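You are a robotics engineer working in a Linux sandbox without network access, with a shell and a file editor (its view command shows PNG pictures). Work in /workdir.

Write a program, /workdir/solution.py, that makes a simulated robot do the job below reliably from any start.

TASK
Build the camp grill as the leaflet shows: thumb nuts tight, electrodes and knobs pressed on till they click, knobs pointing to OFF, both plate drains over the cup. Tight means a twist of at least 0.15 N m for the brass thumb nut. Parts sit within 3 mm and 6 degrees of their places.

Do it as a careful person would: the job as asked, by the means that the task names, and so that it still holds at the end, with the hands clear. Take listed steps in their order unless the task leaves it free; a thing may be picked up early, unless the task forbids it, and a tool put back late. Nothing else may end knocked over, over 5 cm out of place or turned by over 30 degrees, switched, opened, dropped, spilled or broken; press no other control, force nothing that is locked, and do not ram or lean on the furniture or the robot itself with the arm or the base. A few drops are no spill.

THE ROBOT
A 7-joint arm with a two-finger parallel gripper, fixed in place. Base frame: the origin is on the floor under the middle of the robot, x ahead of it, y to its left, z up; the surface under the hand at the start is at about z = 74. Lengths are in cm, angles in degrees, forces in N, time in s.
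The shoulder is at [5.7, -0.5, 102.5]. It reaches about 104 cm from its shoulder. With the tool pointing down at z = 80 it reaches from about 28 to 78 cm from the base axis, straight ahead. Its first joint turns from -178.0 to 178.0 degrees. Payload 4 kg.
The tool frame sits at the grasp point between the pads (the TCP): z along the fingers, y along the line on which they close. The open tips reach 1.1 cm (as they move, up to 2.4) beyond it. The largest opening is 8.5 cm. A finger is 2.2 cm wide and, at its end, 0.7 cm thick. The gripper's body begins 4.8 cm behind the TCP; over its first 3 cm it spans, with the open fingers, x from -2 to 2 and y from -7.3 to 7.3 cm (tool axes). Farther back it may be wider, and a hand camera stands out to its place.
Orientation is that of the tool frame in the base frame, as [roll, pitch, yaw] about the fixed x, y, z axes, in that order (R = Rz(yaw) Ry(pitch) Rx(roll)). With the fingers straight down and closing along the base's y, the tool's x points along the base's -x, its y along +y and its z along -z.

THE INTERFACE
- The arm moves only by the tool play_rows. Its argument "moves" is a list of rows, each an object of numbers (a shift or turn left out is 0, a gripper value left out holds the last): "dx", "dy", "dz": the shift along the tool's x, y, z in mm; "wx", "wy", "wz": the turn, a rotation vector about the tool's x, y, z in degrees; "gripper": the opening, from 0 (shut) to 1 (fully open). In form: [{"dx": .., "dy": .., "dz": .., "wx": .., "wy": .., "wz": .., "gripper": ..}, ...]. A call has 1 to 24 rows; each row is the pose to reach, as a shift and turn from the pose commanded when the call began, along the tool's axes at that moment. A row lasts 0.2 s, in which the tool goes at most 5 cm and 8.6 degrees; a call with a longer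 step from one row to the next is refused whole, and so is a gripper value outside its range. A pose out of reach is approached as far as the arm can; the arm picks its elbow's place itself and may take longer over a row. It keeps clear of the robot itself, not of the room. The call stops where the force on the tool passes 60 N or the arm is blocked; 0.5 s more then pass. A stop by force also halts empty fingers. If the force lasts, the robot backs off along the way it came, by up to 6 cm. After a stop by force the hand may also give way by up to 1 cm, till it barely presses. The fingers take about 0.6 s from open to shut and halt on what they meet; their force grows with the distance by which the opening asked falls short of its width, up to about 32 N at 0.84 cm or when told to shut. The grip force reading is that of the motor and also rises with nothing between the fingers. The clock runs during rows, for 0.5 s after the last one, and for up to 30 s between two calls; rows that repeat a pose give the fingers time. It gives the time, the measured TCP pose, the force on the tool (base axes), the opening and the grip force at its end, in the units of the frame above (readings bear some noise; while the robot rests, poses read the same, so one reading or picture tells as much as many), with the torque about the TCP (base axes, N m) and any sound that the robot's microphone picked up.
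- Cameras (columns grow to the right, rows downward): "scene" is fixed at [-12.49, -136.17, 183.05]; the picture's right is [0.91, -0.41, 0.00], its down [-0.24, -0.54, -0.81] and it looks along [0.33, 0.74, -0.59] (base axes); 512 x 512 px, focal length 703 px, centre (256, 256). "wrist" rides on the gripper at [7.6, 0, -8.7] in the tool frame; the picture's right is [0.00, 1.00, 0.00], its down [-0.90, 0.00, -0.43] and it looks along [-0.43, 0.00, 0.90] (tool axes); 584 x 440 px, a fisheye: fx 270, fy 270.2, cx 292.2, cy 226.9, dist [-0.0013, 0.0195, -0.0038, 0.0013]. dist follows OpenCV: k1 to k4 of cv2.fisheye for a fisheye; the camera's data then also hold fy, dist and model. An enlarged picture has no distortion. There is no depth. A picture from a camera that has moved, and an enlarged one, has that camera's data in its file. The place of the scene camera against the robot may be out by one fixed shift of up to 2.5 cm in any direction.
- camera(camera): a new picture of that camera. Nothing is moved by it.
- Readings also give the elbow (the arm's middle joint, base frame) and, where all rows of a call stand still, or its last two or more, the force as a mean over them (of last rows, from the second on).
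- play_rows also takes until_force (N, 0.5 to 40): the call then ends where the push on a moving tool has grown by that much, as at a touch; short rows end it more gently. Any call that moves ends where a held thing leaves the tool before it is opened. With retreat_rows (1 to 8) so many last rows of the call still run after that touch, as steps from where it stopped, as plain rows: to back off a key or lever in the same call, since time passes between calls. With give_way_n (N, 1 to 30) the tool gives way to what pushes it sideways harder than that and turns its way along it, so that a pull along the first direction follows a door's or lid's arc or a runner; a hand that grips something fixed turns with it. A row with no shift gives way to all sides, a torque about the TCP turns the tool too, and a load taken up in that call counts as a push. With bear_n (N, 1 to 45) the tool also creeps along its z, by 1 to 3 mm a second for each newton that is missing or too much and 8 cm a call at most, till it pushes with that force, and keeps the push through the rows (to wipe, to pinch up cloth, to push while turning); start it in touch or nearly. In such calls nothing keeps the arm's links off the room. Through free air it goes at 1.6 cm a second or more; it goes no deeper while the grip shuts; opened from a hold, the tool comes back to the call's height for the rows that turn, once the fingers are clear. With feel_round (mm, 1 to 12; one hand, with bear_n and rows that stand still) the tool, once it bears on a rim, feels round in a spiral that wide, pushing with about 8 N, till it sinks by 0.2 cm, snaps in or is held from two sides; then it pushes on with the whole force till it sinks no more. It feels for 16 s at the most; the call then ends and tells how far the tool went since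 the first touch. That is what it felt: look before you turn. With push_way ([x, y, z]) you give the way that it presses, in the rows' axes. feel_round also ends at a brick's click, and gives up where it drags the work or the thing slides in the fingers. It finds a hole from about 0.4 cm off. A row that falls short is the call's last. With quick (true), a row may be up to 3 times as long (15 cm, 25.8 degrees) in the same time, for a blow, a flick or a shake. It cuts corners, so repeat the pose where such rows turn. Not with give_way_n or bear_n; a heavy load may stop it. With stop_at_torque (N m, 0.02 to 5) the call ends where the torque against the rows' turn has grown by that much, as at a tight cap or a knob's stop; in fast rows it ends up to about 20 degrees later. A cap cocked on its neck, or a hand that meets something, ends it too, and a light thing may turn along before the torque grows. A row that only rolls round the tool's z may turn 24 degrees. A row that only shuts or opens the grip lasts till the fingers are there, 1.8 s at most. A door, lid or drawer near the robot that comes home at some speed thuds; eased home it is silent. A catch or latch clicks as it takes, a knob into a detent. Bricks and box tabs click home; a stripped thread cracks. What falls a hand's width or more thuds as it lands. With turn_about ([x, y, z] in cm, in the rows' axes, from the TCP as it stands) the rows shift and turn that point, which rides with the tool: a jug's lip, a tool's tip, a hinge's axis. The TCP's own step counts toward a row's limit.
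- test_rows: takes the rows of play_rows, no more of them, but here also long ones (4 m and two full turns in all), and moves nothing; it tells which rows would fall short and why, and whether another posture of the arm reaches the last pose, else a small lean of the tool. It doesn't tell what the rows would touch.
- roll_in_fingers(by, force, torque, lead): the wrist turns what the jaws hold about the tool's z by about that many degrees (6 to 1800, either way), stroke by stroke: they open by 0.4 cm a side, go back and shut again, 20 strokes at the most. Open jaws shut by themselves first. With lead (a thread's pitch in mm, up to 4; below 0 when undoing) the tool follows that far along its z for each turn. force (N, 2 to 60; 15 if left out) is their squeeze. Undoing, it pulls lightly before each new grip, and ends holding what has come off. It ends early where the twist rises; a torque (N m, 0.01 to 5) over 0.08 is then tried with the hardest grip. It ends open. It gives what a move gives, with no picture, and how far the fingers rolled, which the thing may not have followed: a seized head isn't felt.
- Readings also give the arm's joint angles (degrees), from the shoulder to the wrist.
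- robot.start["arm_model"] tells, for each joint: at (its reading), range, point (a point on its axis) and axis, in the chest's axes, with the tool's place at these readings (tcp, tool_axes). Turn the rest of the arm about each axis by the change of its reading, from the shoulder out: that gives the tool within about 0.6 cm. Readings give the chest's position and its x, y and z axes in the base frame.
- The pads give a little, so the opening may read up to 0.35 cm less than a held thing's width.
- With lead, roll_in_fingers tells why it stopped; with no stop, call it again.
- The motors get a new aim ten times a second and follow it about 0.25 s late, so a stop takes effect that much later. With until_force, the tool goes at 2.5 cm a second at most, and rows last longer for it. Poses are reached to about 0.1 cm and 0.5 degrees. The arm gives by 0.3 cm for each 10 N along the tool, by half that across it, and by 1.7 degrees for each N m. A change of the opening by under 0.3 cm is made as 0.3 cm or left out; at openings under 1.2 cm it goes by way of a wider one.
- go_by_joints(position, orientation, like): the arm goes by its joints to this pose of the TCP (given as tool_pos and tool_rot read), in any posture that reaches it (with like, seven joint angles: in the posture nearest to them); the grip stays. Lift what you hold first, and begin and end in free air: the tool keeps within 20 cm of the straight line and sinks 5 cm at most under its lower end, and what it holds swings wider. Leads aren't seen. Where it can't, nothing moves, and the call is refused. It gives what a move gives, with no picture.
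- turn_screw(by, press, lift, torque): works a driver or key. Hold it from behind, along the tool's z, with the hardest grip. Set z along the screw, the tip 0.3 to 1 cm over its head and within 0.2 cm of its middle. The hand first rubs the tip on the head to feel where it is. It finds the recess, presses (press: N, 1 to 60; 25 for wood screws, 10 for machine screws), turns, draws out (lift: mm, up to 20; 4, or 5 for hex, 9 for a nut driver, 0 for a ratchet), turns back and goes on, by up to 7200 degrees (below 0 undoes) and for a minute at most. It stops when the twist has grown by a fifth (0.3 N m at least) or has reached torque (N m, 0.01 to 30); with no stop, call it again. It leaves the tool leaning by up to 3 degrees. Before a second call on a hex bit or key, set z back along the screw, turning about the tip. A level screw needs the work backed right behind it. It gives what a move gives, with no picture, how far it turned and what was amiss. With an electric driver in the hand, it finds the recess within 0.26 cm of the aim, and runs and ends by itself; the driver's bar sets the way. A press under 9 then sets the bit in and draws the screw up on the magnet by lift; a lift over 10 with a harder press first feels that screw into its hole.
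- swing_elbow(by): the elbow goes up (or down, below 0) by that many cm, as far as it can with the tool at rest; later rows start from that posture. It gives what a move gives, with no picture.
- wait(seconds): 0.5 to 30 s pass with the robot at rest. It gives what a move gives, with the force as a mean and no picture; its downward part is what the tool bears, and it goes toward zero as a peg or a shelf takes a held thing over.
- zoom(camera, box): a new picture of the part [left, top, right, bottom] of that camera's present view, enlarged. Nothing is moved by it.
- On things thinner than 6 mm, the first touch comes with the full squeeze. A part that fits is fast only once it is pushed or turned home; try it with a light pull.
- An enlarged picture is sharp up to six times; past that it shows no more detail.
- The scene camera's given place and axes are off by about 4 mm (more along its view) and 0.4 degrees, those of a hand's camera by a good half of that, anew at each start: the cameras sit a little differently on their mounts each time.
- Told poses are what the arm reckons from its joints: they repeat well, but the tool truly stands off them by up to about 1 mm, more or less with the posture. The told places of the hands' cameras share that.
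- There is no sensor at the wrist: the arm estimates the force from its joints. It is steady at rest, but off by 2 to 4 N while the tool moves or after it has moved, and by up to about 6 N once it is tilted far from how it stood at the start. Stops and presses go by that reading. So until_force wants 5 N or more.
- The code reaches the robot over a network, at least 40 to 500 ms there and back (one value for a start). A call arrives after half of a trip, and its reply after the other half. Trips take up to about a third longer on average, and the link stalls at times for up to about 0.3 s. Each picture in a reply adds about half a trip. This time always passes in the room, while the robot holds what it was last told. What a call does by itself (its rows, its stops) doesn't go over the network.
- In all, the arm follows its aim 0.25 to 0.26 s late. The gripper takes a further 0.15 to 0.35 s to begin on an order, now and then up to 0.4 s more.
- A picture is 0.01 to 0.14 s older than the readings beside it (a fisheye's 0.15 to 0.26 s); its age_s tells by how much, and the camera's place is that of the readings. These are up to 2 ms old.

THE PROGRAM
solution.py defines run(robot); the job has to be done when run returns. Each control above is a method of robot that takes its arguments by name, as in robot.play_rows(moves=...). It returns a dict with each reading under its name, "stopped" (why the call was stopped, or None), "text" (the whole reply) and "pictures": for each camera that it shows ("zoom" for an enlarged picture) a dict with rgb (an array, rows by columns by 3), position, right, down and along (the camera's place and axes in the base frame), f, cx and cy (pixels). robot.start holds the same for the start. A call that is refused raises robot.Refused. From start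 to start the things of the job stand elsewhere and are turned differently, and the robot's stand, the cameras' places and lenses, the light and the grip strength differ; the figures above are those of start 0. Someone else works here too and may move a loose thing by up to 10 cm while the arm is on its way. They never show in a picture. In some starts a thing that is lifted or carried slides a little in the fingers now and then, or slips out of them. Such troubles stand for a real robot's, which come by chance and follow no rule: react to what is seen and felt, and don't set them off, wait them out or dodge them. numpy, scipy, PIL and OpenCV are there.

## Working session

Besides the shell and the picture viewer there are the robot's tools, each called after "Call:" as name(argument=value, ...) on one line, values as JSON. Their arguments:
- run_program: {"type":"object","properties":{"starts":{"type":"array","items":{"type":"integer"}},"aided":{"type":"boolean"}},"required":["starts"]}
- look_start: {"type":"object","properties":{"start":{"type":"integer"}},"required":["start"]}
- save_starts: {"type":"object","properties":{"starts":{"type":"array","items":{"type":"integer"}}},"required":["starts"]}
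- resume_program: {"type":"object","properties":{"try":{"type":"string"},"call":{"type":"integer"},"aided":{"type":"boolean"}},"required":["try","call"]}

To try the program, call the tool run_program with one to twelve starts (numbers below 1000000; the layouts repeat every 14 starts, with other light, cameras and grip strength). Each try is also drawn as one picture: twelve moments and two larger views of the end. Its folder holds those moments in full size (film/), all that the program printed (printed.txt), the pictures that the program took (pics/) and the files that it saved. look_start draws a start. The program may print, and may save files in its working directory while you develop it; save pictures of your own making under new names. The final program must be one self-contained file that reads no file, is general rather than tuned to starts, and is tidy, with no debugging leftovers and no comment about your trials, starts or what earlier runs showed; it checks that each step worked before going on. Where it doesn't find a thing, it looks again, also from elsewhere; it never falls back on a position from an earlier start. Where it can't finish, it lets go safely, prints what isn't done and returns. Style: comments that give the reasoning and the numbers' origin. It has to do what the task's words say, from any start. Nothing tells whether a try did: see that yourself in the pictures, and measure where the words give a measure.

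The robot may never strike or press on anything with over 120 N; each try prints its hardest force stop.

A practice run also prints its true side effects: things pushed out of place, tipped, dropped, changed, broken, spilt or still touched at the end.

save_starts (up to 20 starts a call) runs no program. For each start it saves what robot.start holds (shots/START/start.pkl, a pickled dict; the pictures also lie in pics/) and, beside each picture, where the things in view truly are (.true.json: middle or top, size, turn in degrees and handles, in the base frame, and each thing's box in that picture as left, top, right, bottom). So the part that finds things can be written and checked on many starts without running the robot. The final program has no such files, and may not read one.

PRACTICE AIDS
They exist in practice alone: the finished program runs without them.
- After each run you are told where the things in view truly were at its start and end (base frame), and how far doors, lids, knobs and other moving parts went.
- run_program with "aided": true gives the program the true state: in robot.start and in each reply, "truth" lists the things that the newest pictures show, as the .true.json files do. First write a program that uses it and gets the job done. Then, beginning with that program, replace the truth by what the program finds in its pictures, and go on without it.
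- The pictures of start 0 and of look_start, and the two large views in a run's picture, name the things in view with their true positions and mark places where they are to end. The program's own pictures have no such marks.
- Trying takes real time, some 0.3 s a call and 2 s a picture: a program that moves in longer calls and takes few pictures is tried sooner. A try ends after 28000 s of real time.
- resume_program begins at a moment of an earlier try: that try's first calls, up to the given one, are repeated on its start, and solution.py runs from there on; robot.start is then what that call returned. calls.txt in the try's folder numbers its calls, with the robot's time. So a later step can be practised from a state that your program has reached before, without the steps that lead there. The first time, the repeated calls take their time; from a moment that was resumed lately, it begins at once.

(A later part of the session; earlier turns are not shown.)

```bash
cd /workdir && sed -n 350,700p src/i_job.py; cat src/z_run.py
```

```text
            T = thing.pose @ self.move.grasp.pose
            if seen_from is not None and near(T, seen_from, 2, 20):
                break
            log('take', thing.kind, [GRASPS[thing.kind].index(m.grasp) for m in moves], self.model.polar(T), '->', self.model.polar(self.move.end @ self.move.grasp.pose))
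            self.travel(self.hover(T, FULL_OPENING), FULL_OPENING)
            seen_from = T
            self.inspect(thing)
        self.close_on(thing, self.move.grasp)

    def draw(self, thing, path, opening, share):
        """Presses on a thing and draws it along by about a share of the hand's way; returns how far it may then be from its pose."""
        arm = self.arm
        self.travel(self.hover(path[0], opening, 4), opening)
        arm.touch(shifted(path[0], -EZ), 6, 0.3)
        start = arm.pose
        arm.drag(path)
        log('drawn', opening, self.model.polar(path[0]), (path[-1] - path[0])[:3, 3], rotvec(path[-1] @ inv(path[0])), 'got', (arm.pose - start)[:3, 3], rotvec(arm.pose @ inv(start)), brief(arm))
        thing.pose, thing.mishaps = between(thing.pose, arm.pose @ inv(start) @ thing.pose, share), thing.mishaps + 1
        self.rise(4)
        return 1.5 + (1.05 - share) * np.linalg.norm((arm.pose - start)[:2, 3])

    def take_fallen(self, thing, goal):
        """Picks up a part that may lie any way; one that the hand cannot get round is first drawn into the open."""
        world, span = self.world, 1.5
        for _ in range(9 if thing.kind in GUARDS else 4):
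            self.examine(thing, span)
            moves = plan(world, self.model, thing, goal)[1] or righting(world, self.model, thing)
            if moves:
                self.move, thing.pose = moves[0], moves[0].start
                T = thing.pose @ self.move.grasp.pose
                log('take fallen', thing.kind, type(self.move.grasp).__name__, self.move.grasp.width, self.model.polar(T), '->', self.model.polar(self.move.end @ self.move.grasp.pose), 'tilt', angle(self.move.end[:3, 2], EZ))
                return self.close_on(thing, self.move.grasp, -RUN_UP * T[:3, 2])
            path = tow(world, self.model, thing, goal)
            span = self.draw(thing, path, FULL_OPENING, 1.0) if path else self.draw(thing, shove(world, self.model, thing), 0.0, 0.5)
        raise Trouble(f'the hand cannot get at the {thing.kind}')

    def lift(self):
        """Lifts the held part clear; returns False if it does not give to a light pull."""
        heavy = 'plate' in self.held.kind  # a plate weighs 5 N
        start = self.arm.aim
        if self.arm.touch(shifted(start, 1.5 * EZ), 14 if heavy else 8, 0.4) > 0.6:
            self.arm.touch(start)
            return False
        self.rise(1.5)
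        if heavy:
            self.weigh_up(self.arm.look(self.held_points()))
            self.rise(0)
        return True

    # ---- bringing

    def held_points(self):
        return apply(self.arm.pose @ self.in_hand, self.held.shape.corners)

    def weigh_up(self, picture, deeper=0.015):
        """Measures how the held part sits in the fingers: it may have slid along the pads, or turned between them."""
        thing, arm = self.held, self.arm
        pinch = np.array([0, 0, tip(arm.holding) - 0.8])
        if 'plate' in thing.kind:
            # A plate sags till its wall, 1.55 cm of which is in the grip, has wedged the pads apart.
            sag = np.degrees(max(0, arm.width - arm.holding) / 1.45)
            side = np.sign(apply(self.in_hand, thing.shape.middle)[1])
            self.in_hand, self.sag = turned(self.in_hand, rot(EX, side * (sag - self.sag)), pinch), sag
        # One picture tells depth only by size, to about 1 mm; the height at which the part was taken is better known.
        twist, lean = np.array(TWIST.get(thing.kind, (1, 3, 0.7))), np.hypot(*(self.move.start @ self.move.grasp.pose)[:2, 2])
        spreads = [0.2, 0.04, deeper + 0.1 * lean, *twist], [0.6, 0.08, 0.4, *3 * twist]
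        T, shown = self.locate_widening(thing, arm.pose @ self.in_hand, [picture], [in_axes(arm.pose, np.diag(x)) for x in spreads],
                                        apply(arm.pose, pinch), 0.75 if thing.kind in GUARDS else 0.45)
        log('in hand', apply(inv(arm.pose) @ T @ inv(self.in_hand), pinch) - pinch, rotvec(inv(arm.pose) @ T @ inv(self.in_hand)), shown, self.sag)
        if shown > 0.25:
            self.in_hand = inv(arm.pose) @ T

    def tool_for(self, place, above=0.0):
        return shifted(place @ inv(self.in_hand), above * EZ)

    def let_go(self, aside=np.zeros(3)):
        arm, thing = self.arm, self.held
        thing.pose, self.held = arm.pose @ self.in_hand, None
        arm.grip(arm.width + self.move.grasp.gap - self.move.grasp.width)
        if aside.any():
            arm.go(shifted(arm.pose, aside), 0.2)
        self.rise(4)

    def seat(self, place, base):
        """Lowers the held part into its place; where it lands on a rim, it measures again and tries a little to one side."""
        arm, kind = self.arm, self.held.kind
        (entry, proud), local = SEATING[kind], inv(base.pose) @ place
        # Right over its slot, a guard would hide the clips. It also comes in higher, as it may have slid down the 2 cm of the pads
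        # that hold it, which does not show edge on.
        outward = (kind in GUARDS) * (1.8 * EZ + 2.5 * place[:3, 1] * np.sign(place[:2, 1] @ (place[:2, 3] - base.middle[:2])))
        clear, beyond = entry + 0.5 + outward[2], 0.5 if base.kind == 'block' else 0.8
        for attempt, nudge in enumerate(NUDGES):
            arm.touch(shifted(self.tool_for(place, entry + 0.8), outward), 8)
            picture = arm.look(around(np.r_[self.held_points(), apply(place, self.held.shape.corners)], 1.5))
            self.weigh_up(picture, 0.1 if attempt else 0.015)
            place = self.sight(base, local, picture)
            aim = place @ flat_pose(*nudge, 0)
            arm.go(self.tool_for(aim, clear), 0.2)
            log('aim', nudge, (arm.pose - self.tool_for(aim))[:3, 3], rotvec(arm.pose @ inv(self.tool_for(aim))))
            arm.clicked = False
            height = arm.touch(self.tool_for(aim, -beyond), 5, 0.25) - beyond
            borne = arm.reply['stopped'] and height > 0.15 - beyond
            log('landed', height, (arm.pose - self.tool_for(aim))[:2, 3], brief(arm))
            # A small part is held right over its hole, so it stands the push with which the hand feels round for that.
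            if kind in PEGS and proud < height < entry + 0.35:
                arm.play([arm.aim] * 2, bear_n=9, feel_round=3, push_way=(-arm.aim[2, :3]).tolist())
                log('felt', (arm.pose - self.tool_for(aim))[:3, 3], brief(arm), arm.reply['text'].splitlines()[-1])
                height = (arm.pose - self.tool_for(aim))[2, 3]
                aim = shifted(aim, (arm.pose - self.tool_for(aim))[:3, 3] * (1, 1, 0))
            if height < proud and (borne or base.kind == 'block'):
                return aim
            arm.go(shifted(arm.aim, (clear - height) * EZ), 0.2)
        raise Trouble(f'the {kind} does not go into its place')

    def press_home(self):
        """Presses ever harder till the catch is heard; push fits take up to 30 N."""
        arm = self.arm
        for force in (10, 15, 21, 30):
            if not arm.clicked:
                start = arm.aim
                if not arm.push(shifted(start, -1.6 * EZ), force, 0.12):
                    arm.go(start, 0.1)
                log('press', force, brief(arm))
        return arm.clicked

    def screw_on(self):
        """Runs the nut down in half turns till it is tight."""
        arm, nut = self.arm, self.held
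        nut.pose, self.held = arm.pose @ self.in_hand, None
        centred = pose(hand_down(heading(arm.pose[:3, 0])), nut.pose[:3, 3] + (tip(2.1) + 0.95) * EZ)
        rolled = total = 0.0

        def roll(by, lead=0.0, **options):
            # Faster than 11 degrees a row, the last joint lags and the elbow swings out to make up for it.
            nonlocal rolled
            turns = np.linspace(0, by, int(abs(by) / 11) + 2)[1:]
            rows = [arm.aim @ flat_pose(0, 0, lead * turn / 360, turn) for turn in turns]
            goal = centred @ flat_pose(0, 0, PITCH * total / 360, rolled + by)
            stopped = arm.play(rows + [goal] * 2 * (lead == 0), **options)['stopped']
            rolled += by + wrap(heading((inv(goal) @ arm.pose)[:3, 0]))
            return stopped

        def resists():
            # The twist reading is too rough for 0.15 N m. But the lobes wedge the pads apart only from 0.25 N m on,
            # even in a weak grip, and that shows plainly in the opening.
            widths = [arm.width]
            while len(widths) < 4 or (len(widths) < 9 and np.ptp(widths[-4:]) > 0.04):
                roll(8, PITCH)
                widths.append(arm.width)
                log('probe', brief(arm))
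                if widths[-1] > min(widths) + 0.1:
                    return True
            return False

        while total < 3600:  # the thread has six turns
            arm.grip(3.2)
            roll(-60 * round((rolled + 75) / 60))  # back by whole lobes
            arm.grip(0)
            before = rolled
            stopped = roll(180, PITCH, stop_at_torque=0.25)
            log('stroke', total + rolled - before, brief(arm), arm.reply['joint angles'][2], (arm.pose - centred)[:3, 3])
            if (stopped or total > 1700) and resists():
                log('tight', total + rolled - before)
                arm.grip(3.2)
                self.rise(4)
                return True
            total += rolled - before
            nut.pose[2, 3] = arm.pose[2, 3] - tip(2.1) - 0.95
        raise Trouble('the nut does not get tight')

    def bring(self):
        """Carries the held part to the end of its move and sets it down there, still holding it."""
        arm, (_, _, place, base) = self.arm, self.move
        self.travel(self.hover(self.tool_for(place), arm.width, 4))
        if base is None:
            arm.touch(self.tool_for(place, 1.2))
            self.weigh_up(arm.look(around(self.held_points(), 0.8)))
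            arm.touch(self.tool_for(place, 1.0), 6, 0.1)
            arm.touch(self.tool_for(place, -0.15), 5, 0.25)
        else:
            self.move = self.move._replace(end=self.seat(place, base))

    def sits(self, thing, local):
        """Checks by eye that a part that was let go has stayed in its place."""
        self.travel(self.hover(self.arm.pose, FULL_OPENING, 0), FULL_OPENING)
        pictures = self.pictures_of(thing)
        goal = self.sight(self.world.box, local, pictures[-1])
        spread = np.diag([0.2, 0.2, 0.25, 3, 3, 2])
        T, shown = self.locate_widening(thing, goal, pictures, [spread, 3 * spread])
        thing.pose = self.world.box.pose @ local @ inv(goal) @ T
        log('check', thing.kind, (inv(goal) @ T)[:3, 3], rotvec(inv(goal) @ T), shown)
        if shown < 0.22:
            raise Trouble(f'the {thing.kind} has not stayed in its place')
        # The black sheets are seen less exactly; but a guard that misses a clip is 2 cm high at that end, and a plate on its foot 0.8 cm.
        risen = (apply(T, thing.shape.corners) - apply(goal, thing.shape.corners))[:, 2]
        if thing.kind in GUARDS:
            return near(goal, T, 1.1, 7) and abs(risen.mean()) < 0.55
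        return near(goal, T, 0.6, 4) and risen.max() < 0.62 if 'plate' in thing.kind else near(goal, T, 0.33, 5)

    def stands(self, guard, local):
        """The same check for a guard, which is also stood up if it has toppled across the 2 mm of play in its clips.

        Toppled, its middle is nearly 3 mm out. Jaws that stop just short of its faces bring its top back over its foot.
        """
        for _ in range(4):
            if not self.sits(guard, local):
                return False
            if angle(guard.pose[:3, 2], EZ) < 2.8:
                break
            end, lean = self.world.box.pose @ local, guard.pose[:3, 2] * (1, 1, 0)
            T = shifted(end @ self.move.grasp.pose, 7 * (EZ - end[:3, 2]) - 0.07 * unit(lean))
            self.travel(self.hover(T, FULL_OPENING, 4), 2.6)
            if self.arm.touch(T) < 0.3:
                self.arm.grip(0.45)
                log('stood', brief(self.arm))
                self.arm.grip(2.6)
            self.rise(4)
        return True

    def fit_part(self, thing, place):
        """Brings a part to its place in the grill, in as many moves as that takes, and fastens it."""
        world = self.world
        for _ in range(8):
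            goal = world.box.pose @ place
            (self.take_fallen if thing.fallen else self.take)(thing, goal)
            local = inv(world.box.pose) @ self.move.end
            # A part that is on its stud, socket or stem from an earlier try may be fast there already.
            fast = not self.lift()
            if not fast:
                self.bring()
            elif thing.kind not in PEGS or np.linalg.norm((thing.pose - goal)[:3, 3]) > 1.2:
                self.let_go()
                raise Trouble(f'the {thing.kind} is stuck')
            elif thing.kind == 'knob':  # it has left OFF, and its stem with it
                self.arm.go(self.tool_for(self.move.end), 0.1)
            end, base = self.move[2:]
            if base is world.box and thing.kind == 'nut':
                done = self.screw_on()
            else:
                done = fast or base is world.box and (thing.kind not in PEGS or self.press_home())
                self.let_go(-RUN_UP * self.arm.pose[:3, 2] * (thing.fallen and base is None))
            thing.pose = shifted(end, (base.pose[2, 3] + BLOCK_TOP - end[2, 3]) * EZ) if base and base.kind == 'block' else end
            thing.fallen &= base is None
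            if done and (thing.kind in ('nut', 'electrode') or (self.stands if thing.kind in GUARDS else self.sits)(thing, local)):
                thing.placed = True
                return
        raise Trouble(f'the {thing.kind} will not stay in its place')

    # ---- the guards' rack

    def slide(self, rack, move):
        """Drags the rack over the table by a cheek, with the guards that stand in it."""
        self.move, rack.pose = move, move.start
        self.travel(self.hover(rack.pose @ move.grasp.pose, FULL_OPENING), FULL_OPENING)
        self.inspect(rack)
        self.rack_home = rack.pose if self.rack_home is None else self.rack_home
        start, back = rack.pose, -0.8 * rack.pose[:3, 1]  # the fingers come down short of the guard, which leans
        self.close_on(rack, move.grasp, back)
        short = self.arm.touch(self.tool_for(move.end, 0.15), 15)
        log('slid', short, brief(self.arm))
        self.let_go(back)
        end, rack.pose = rack.pose, start
        self.world.shift(rack, flat_pose(*end[:2, 3], self.world.level, heading(end[:3, 0])))
        if short > 1.5:
            raise Trouble('the rack met something on its way')

    def return_rack(self):
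        rack = self.target = self.world.all('rack')[0]
        for _ in range(4):
            self.slide(rack, way_home(self.world, self.model, rack, self.rack_home))
            self.inspect(rack)
            if any(near(rack.pose @ T, self.rack_home, 2, 10) for T in HALF_TURNS):
                return
        raise Trouble('the rack does not get back to its place')

    # ---- the steps, and what to do when one goes wrong

    def free_hand(self):
        """Returns a held part to where it was taken from, or else lowers it onto what is below; then backs off."""
        arm = self.arm
        if arm.holding and self.held:
            try:
                self.move = self.move._replace(end=self.move.start, base=None)
                self.lift()
                self.bring()
            except self.mishaps:
                if arm.holding:
                    arm.touch(shifted(arm.pose, (self.world.level - self.held_points()[:, 2].min()) * EZ))
        if self.held and arm.holding:
            self.let_go()
        elif self.held:
            self.held.pose = arm.pose @ self.in_hand
            if self.held.kind in KIT:
                self.world.lose(self.held)
            self.held = None
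        arm.grip(max(arm.width + 0.9, 2.2))
        self.rise(HOVER)
        if abs(arm.reply['joint angles'][2]) > 50 or self.model.ease(arm.pose) < 0:
            self.rise(TABLE + 30 - arm.pose[2, 3])
            self.stand_by()

    def persist(self, kinds, action, *arguments):
        """Carries out an action on parts of these kinds; after a mishap it frees the hand, looks again and starts afresh."""
        world = self.world
        for tries_left in reversed(range(TRIES)):
            for kind in kinds:
                self.muster(kind)
            self.target, doubt = None, world.doubt(world.box)
            try:
                return action(*arguments)
            except self.mishaps:
                log('TROUBLE', sys.exc_info()[1], brief(self.arm))
                if not tries_left:
                    raise
                self.attempt(self.free_hand)
                if self.target:
                    self.target.fallen, self.target.mishaps = True, self.target.mishaps + 1
                if world.doubt(world.box) > doubt:
                    self.attempt(self.find_box)

    def fill_one(self, places):
        """Fits a part to one of these places, and strikes that off."""
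        world = self.world
        pairs = pair_up(world, self.model, places)
        # A guard can only be drawn out straight up, so a rack beyond that reach is slid nearer.
        if any(cost >= 99 and thing in world.racked() for cost, thing, _ in pairs) and not any(thing.fallen for _, thing, _ in pairs):
            rack = world.all('rack')[0]
            self.slide(rack, nearer_place(world, self.model, rack, world.racked()))
            pairs = pair_up(world, self.model, places)

        def rank(pair):
            # A fallen part may be in the way. Else the easiest goes first and makes room for its neighbour; but only the first plate
            # has both side walls free, and the long guard is best carried while the others are not yet up.
            cost, thing, _ = pair
            return not thing.fallen, cost >= 99, thing.kind != 'back guard', -cost if 'plate' in thing.kind else cost

        _, self.target, i = min(pairs, key=rank)
        self.fit_part(self.target, places[i][1])
        del places[i]


def run(robot):
    job, open_places = Job(robot), {step: list(places) for step, places in STEPS.items()}
    try:
        job.survey()
        for step, places in open_places.items():
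            while places:
                job.persist(dict(places), job.fill_one, places)
            print('Done:', step)
        if job.rack_home is not None:
            job.persist((), job.return_rack)
        job.rise(12)
        print('The grill is built.')
    except Exception as trouble:  # whatever it is, the hand has to be made safe
        print(f'Stopped, as {trouble}. Not done:', '; '.join(step for step, places in open_places.items() if places) or 'rack put back')
        if job.world:
            job.attempt(job.free_hand)
```

```bash
cd /workdir && cat src/e_world.py; cat tsr.py
```

```text
# ---------------------------------------------------------------- what stands where, and what the hand may touch

def cloud(shape, spacing):
    """Points all over a shape, from the lines between the corners of each solid."""
    points = []
    for solid in shape.solids:
        corners = solid.corners[::1 + len(solid.corners) // 40]
        shares = np.linspace(0, 1, int(2 * solid.radius / spacing) + 2)[:, None, None, None]
        points.append((corners[:, None] * shares + corners[None] * (1 - shares)).reshape(-1, 3))
    points = np.concatenate(points)
    first = np.unique(np.floor(points / spacing), axis=0, return_index=True)[1]
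    return np.r_[points[first], shape.corners]


@functools.lru_cache(64)
def finger_cloud(opening):
    return cloud(Shape(hand_shape(opening).solids[1:], (), 5.0), 0.45)


@functools.lru_cache(16)
def thing_cloud(kind):
    return cloud(SHAPES[kind], 1.5)


WRIST_CLOUD = cloud(WRIST, 1.5)


class Relief:
    """The height of everything on the table, as maps in which the things are grown sideways by a few margins."""
    CELL, LOW, SIZE = 0.2, np.array([-60.0, -120.0]), (950, 1200)
    MARGINS = (0.8, 0.4, 0.0)

    def __init__(self, things, edge):
        self.level = level = edge[2, 3]
        heights = np.full(self.SIZE, level, np.float32)
        # In front of the table there is open air, but for the robot's stand, whose corners are 22 cm from its middle.
        air = apply(edge, [(-68, 0, 0), (68, 0, 0), (68, -45, 0), (-68, -45, 0)])
        cv2.fillConvexPoly(heights, np.int32(self.cells(air)[:, ::-1]), level - 20)
        cv2.circle(heights, self.cells(np.zeros(2))[::-1].tolist(), round(28 / self.CELL), level, -1)
        for thing in things:
            for solid in thing.shape.solids:
                cells = (apply(thing.pose, solid.corners)[:, :2] - self.LOW) / self.CELL
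                (i0, j0), (i1, j1) = np.clip([cells.min(0), cells.max(0) + 2], 0, self.SIZE).astype(int)
                normals = solid.planes[:, :3] @ thing.pose[:3, :3].T
                room = (normals @ thing.pose[:3, 3] - solid.planes[:, 3] + 0.03
                        - (self.LOW + self.CELL * np.mgrid[i0:i1, j0:j1].transpose(1, 2, 0)) @ normals[:, :2].T)
                slope = np.where(np.abs(normals[:, 2]) < 1e-4, 1e-4, normals[:, 2])
                top, bottom = (room / slope)[..., slope > 0].min(-1), (room / slope)[..., slope < 0].max(-1)
                heights[i0:i1, j0:j1] = np.maximum(heights[i0:i1, j0:j1], np.where(top > bottom, top, 0))
        self.maps = {margin: cv2.dilate(heights, cv2.getStructuringElement(cv2.MORPH_ELLIPSE, (2 * round(margin / self.CELL) + 1,) * 2))
                     for margin in (*self.MARGINS, 1.6)}

    def cells(self, points):
        return np.clip(np.rint((points[..., :2] - self.LOW) / self.CELL), 0, np.subtract(self.SIZE, 1)).astype(int)

    def under(self, points, margin):
        cells = self.cells(points)
        return self.maps[margin][cells[..., 0], cells[..., 1]]

    def above(self, points, margin):
        """How far the lowest of these points is above what lies under it."""
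        return float((points[:, 2] - self.under(points, margin)).min(initial=99))

    def room(self, T, opening):
        """The margin that the fingers have round them at this pose, or None where the hand would touch."""
        wrist = apply(T, WRIST_CLOUD)
        # The low wooden stands, up to 2 cm high, may be missing from the maps.
        if self.above(wrist[wrist[:, 2] < self.level + 2], 0.8) > 5 and self.above(wrist, 0.8) > 0.2:
            fingers = apply(T, finger_cloud(round(opening, 1)))
            return next((margin for margin in self.MARGINS if self.above(fingers, margin) > -0.02), None)


# What is on the table besides the box, the large things first: they are found most surely, and hide the others.
KIT = {'leaflet': 1, 'flat plate': 1, 'ribbed plate': 1, 'back guard': 1, 'side guard': 2, 'tent': 2, 'knob': 2, 'burner': 2, 'cup': 1,
       'block': 1, 'nut': 2, 'electrode': 2, 'cradle': 1}
GUARDS = ('back guard', 'side guard')
# Under these scores, about a third of what the thing itself gets, a find is taken for clutter.
LIKELY = collections.defaultdict(lambda: 0.18, {'full rack': 0.06, 'side guard': 0.25, 'back guard': 0.25, 'knob': 0.1, 'cup': 0.08, 'nut': 0.12,
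                                                'electrode': 0.12, 'cradle': 0.016})


class World:
    def __init__(self, box, wood, overview):
        self.box, self.level, self.wood = box, box.pose[2, 3], wood
        self.things = [box]
        self.misses = []  # places where a part was thought to be and was not
        self.lost = {}  # for each kind, where one of it was last known to be
        self.table = overview.table(box.middle)
        overview.keep_to(self.table)
        self.bare, self.plain = overview.bare_places()
        # The middle of the table's edge on the robot's side, with y inward.
        near_side = min((self.table + np.roll(self.table, 1, axis=0)) / 2, key=np.linalg.norm)
        self.edge = flat_pose(*near_side, self.level, heading(self.table.mean(0) - near_side) - 90)
        self.edge = fit(SHAPES['table edge'], self.edge, overview.pictures, in_axes(self.edge, [(0, 0.4, 0, 0, 0, 0), (0, 0, 0, 0, 0, 0.4)]))[0]

    def all(self, kind):
        return [thing for thing in self.things if thing.kind == kind]

    def loose(self, kinds):
        return [thing for thing in self.things if thing.kind in kinds and not thing.placed]

    def lacks(self, kind):
        return KIT[kind] - len(self.all(kind))

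    def doubt(self, thing):
        return sum(np.linalg.norm(thing.middle - miss) < 1.5 for miss in self.misses)

    def lose(self, thing):
        self.things.remove(thing)
        self.lost[thing.kind] = thing.middle

    def racked(self):
        return [guard for guard in self.loose(GUARDS) for rack in self.all('rack')
                if angle(guard.pose[:3, 2], EZ) < 10 and np.linalg.norm((guard.pose - rack.pose)[:3, 3]) < 5]

    def riders(self, base):
        return self.racked() if base.kind == 'rack' else [thing for thing in self.things if thing.placed and base is self.box]

    def assembly(self, base):
        """The box with all that is fitted to it, as one thing; in the end little of the box itself is left to see."""
        whole = Thing(base.kind, base.pose)
        whole.parts = self.riders(base) + [base]
        if whole.parts[1:]:
            whole.shape = Shape([Solid(apply(inv(base.pose) @ part.pose, solid.rings), solid.drawn)
                                 for part in whole.parts for solid in part.shape.solids], (), 0.25)
        return whole

    def shift(self, base, T):
        """Moves the box with what is fitted to it, or the rack with its guards."""
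        for thing in self.riders(base) + [base]:
            thing.pose = T @ inv(base.pose) @ thing.pose

    def on_table(self, points, margin):
        """Which points lie over the table, were it larger by a margin."""
        sides = self.table[[1, 3]] - self.table[0]
        return (np.abs((points[..., :2] - self.table.mean(0)) @ unit(sides).T) < np.linalg.norm(sides, axis=1) / 2 + margin).all(-1)

    def relief(self, *without):
        return Relief([thing for thing in self.things if thing not in without], self.edge)

    def take_stock(self, overview):
        """Adds to the list those of the missing things that an overview shows."""
        overview.keep_to(self.table)
        for thing in self.things:
            if thing.kind not in ('rack', 'cradle'):
                overview.remove(thing)
        for kind in filter(self.lacks, KIT):
            look = 'plate' if 'plate' in kind else 'full rack' if kind == 'back guard' and self.lacks('side guard') == 2 else kind
            found = recognise(overview, look, (2 if look == 'plate' else self.lacks(kind)) + bool(self.misses))
            for score, thing in sorted(((score * 0.6 ** self.doubt(thing), thing) for score, thing in found), key=lambda x: -x[0]):
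                log('found', thing.kind, thing.pose[:2, 3], heading(thing.pose[:3, 0]), score)
                if score > LIKELY[look] and self.lacks(kind if look == 'full rack' else thing.kind):
                    overview.remove(thing)
                    if look == 'full rack':
                        self.things = [t for t in self.things if t.kind != 'rack'] + [Thing(part, thing.pose @ T) for part, T in IN_RACK]
                    else:
                        self.things.append(thing)


def lowered(path, relief, points, load):
    """The same way, no higher than need be, lest a slip end in a long fall. 4 cm still clears any loose part that is not on the maps."""
    heights = np.array([T[2, 3] for T in path])
    spare = [0] + [min(relief.above(apply(T, points), 1.6) - 1.7, apply(T, load)[:, 2].min() - relief.level - 4) for T in path[1:-1]] + [0]
    steps = np.arange(len(path))
    needed = (heights - spare - 0.8 * np.abs(steps[:, None] - steps)).max(1)  # with ramps up to what is high
    return [shifted(T, by * EZ) for T, by in zip(path, np.minimum(needed - heights, 0))]


def route(model, relief, start, goal, opening, load):
    """Finely spaced poses from start to goal: up, round the robot and down, as low and as direct as is clear.

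    load holds the points of a carried thing in the tool frame.
    """
    a, b = model.polar(start), model.polar(goal)
    points = np.r_[WRIST_CLOUD, finger_cloud(round(opening, 1))[::6], load]
    # Near its ends the way may be as tight as the ends themselves are.
    ends = [(T, min(1.5, relief.above(apply(T, points), 1.6)) - 0.1) for T in (start, goal)]
    far = max(a[1], b[1])
    radii = [far] + [r for r in (far - 3, 64, 52, 42) if 40 < r < far]
    # Close to the robot the hand cannot go high, so the way may also have to slant outward.
    ways = itertools.product((0, 1.5, 3, 6, 10, 15, 22), radii, [0] + [r for r in (33, 40) if r > min(a[1], b[1])])
    for rise, radius, inner in sorted(ways, key=lambda x: x[0] + (far - x[1]) / 2 + x[2] / 10):
        tops = [np.r_[v[0], max(inner, min(v[1], radius)), max(a[2], b[2]) + rise, v[3:]] for v in (a, b)]
        for top in tops:
            top[3:5] *= 1 if radius > min(60, far - 1) else 0.4
        stops = [a, *tops, b]
        path = [start] + [model.from_polar(u + (v - u) * t) for u, v in zip(stops, stops[1:])
                          for t in np.linspace(0, 1, int(np.abs((v - u) / [2, 1.5, 1.5, 3, 3, 6]).max()) + 2)[1:]]
        path = lowered(path, relief, points, load) if len(load) else path
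        least = min(0, model.ease(start), model.ease(goal)) - 1
        if all(model.ease(T) > least and relief.above(apply(T, points), 1.6) >
               min([1.5] + [gap for end, gap in ends if np.linalg.norm((T - end)[:2, 3]) < 1]) for T in path):
            return path
    raise Trouble('there is no clear way')
# replay searches of a run: tsr.py run n1 n2 ...
from drops import *
import time
def stream(f):
    with open(f,'rb') as h:
        while True:
            try: yield pickle.load(h)
            except EOFError: return
def scene(rec):
    n,kind,middle,span,a,things,level,wood,table,bare,plain,pics,res,truth=rec
    w=World.__new__(World); w.level=level; w.wood=wood; w.table=table; w.bare=bare; w.plain=plain; w.misses=[]; w.lost={}
    w.things=[]
    for k,T,placed in things: t=Thing(k,T); t.placed=placed; w.things.append(t)
    w.box=w.things[0]
    ns=min((table+np.roll(table,1,axis=0))/2,key=np.linalg.norm); w.edge=flat_pose(*ns,level,heading(table.mean(0)-ns)-90)
    return w,[unpack(p) for p in pics]
def record(run,n): return next(r for r in stream(f'/workdir/runs/{run}/searches.pkl') if r[0]==n)
if __name__=='__main__':
    want=[int(x) for x in sys.argv[2:]]
    for rec in stream(f'/workdir/runs/{sys.argv[1]}/searches.pkl'):
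        n,kind,middle,span,a=rec[:5]
        if not want: print(n,kind,span,[round(s,2) for s,_ in rec[12][:2]],end='; '); continue
        if n not in want: continue
        w,pics=scene(rec); t0=time.time(); f=search(kind,pics,w,middle,span,*a)
        print(n,kind,span,'%.0fs'%(time.time()-t0),'truth',[(np.round(t['centre'],1).tolist(),t.get('tilt')) for t in rec[13] if kind.split()[0] in t['name']])
        for s,t in f[:6]: print('   %.2f'%s,t.middle.round(1),round(angle(t.pose[:3,2],EZ)),'low %.2f'%(t.corners[:,2].min()-w.level),'edge y %.1f'%(inv(w.edge)@np.r_[t.middle,1])[1])
```

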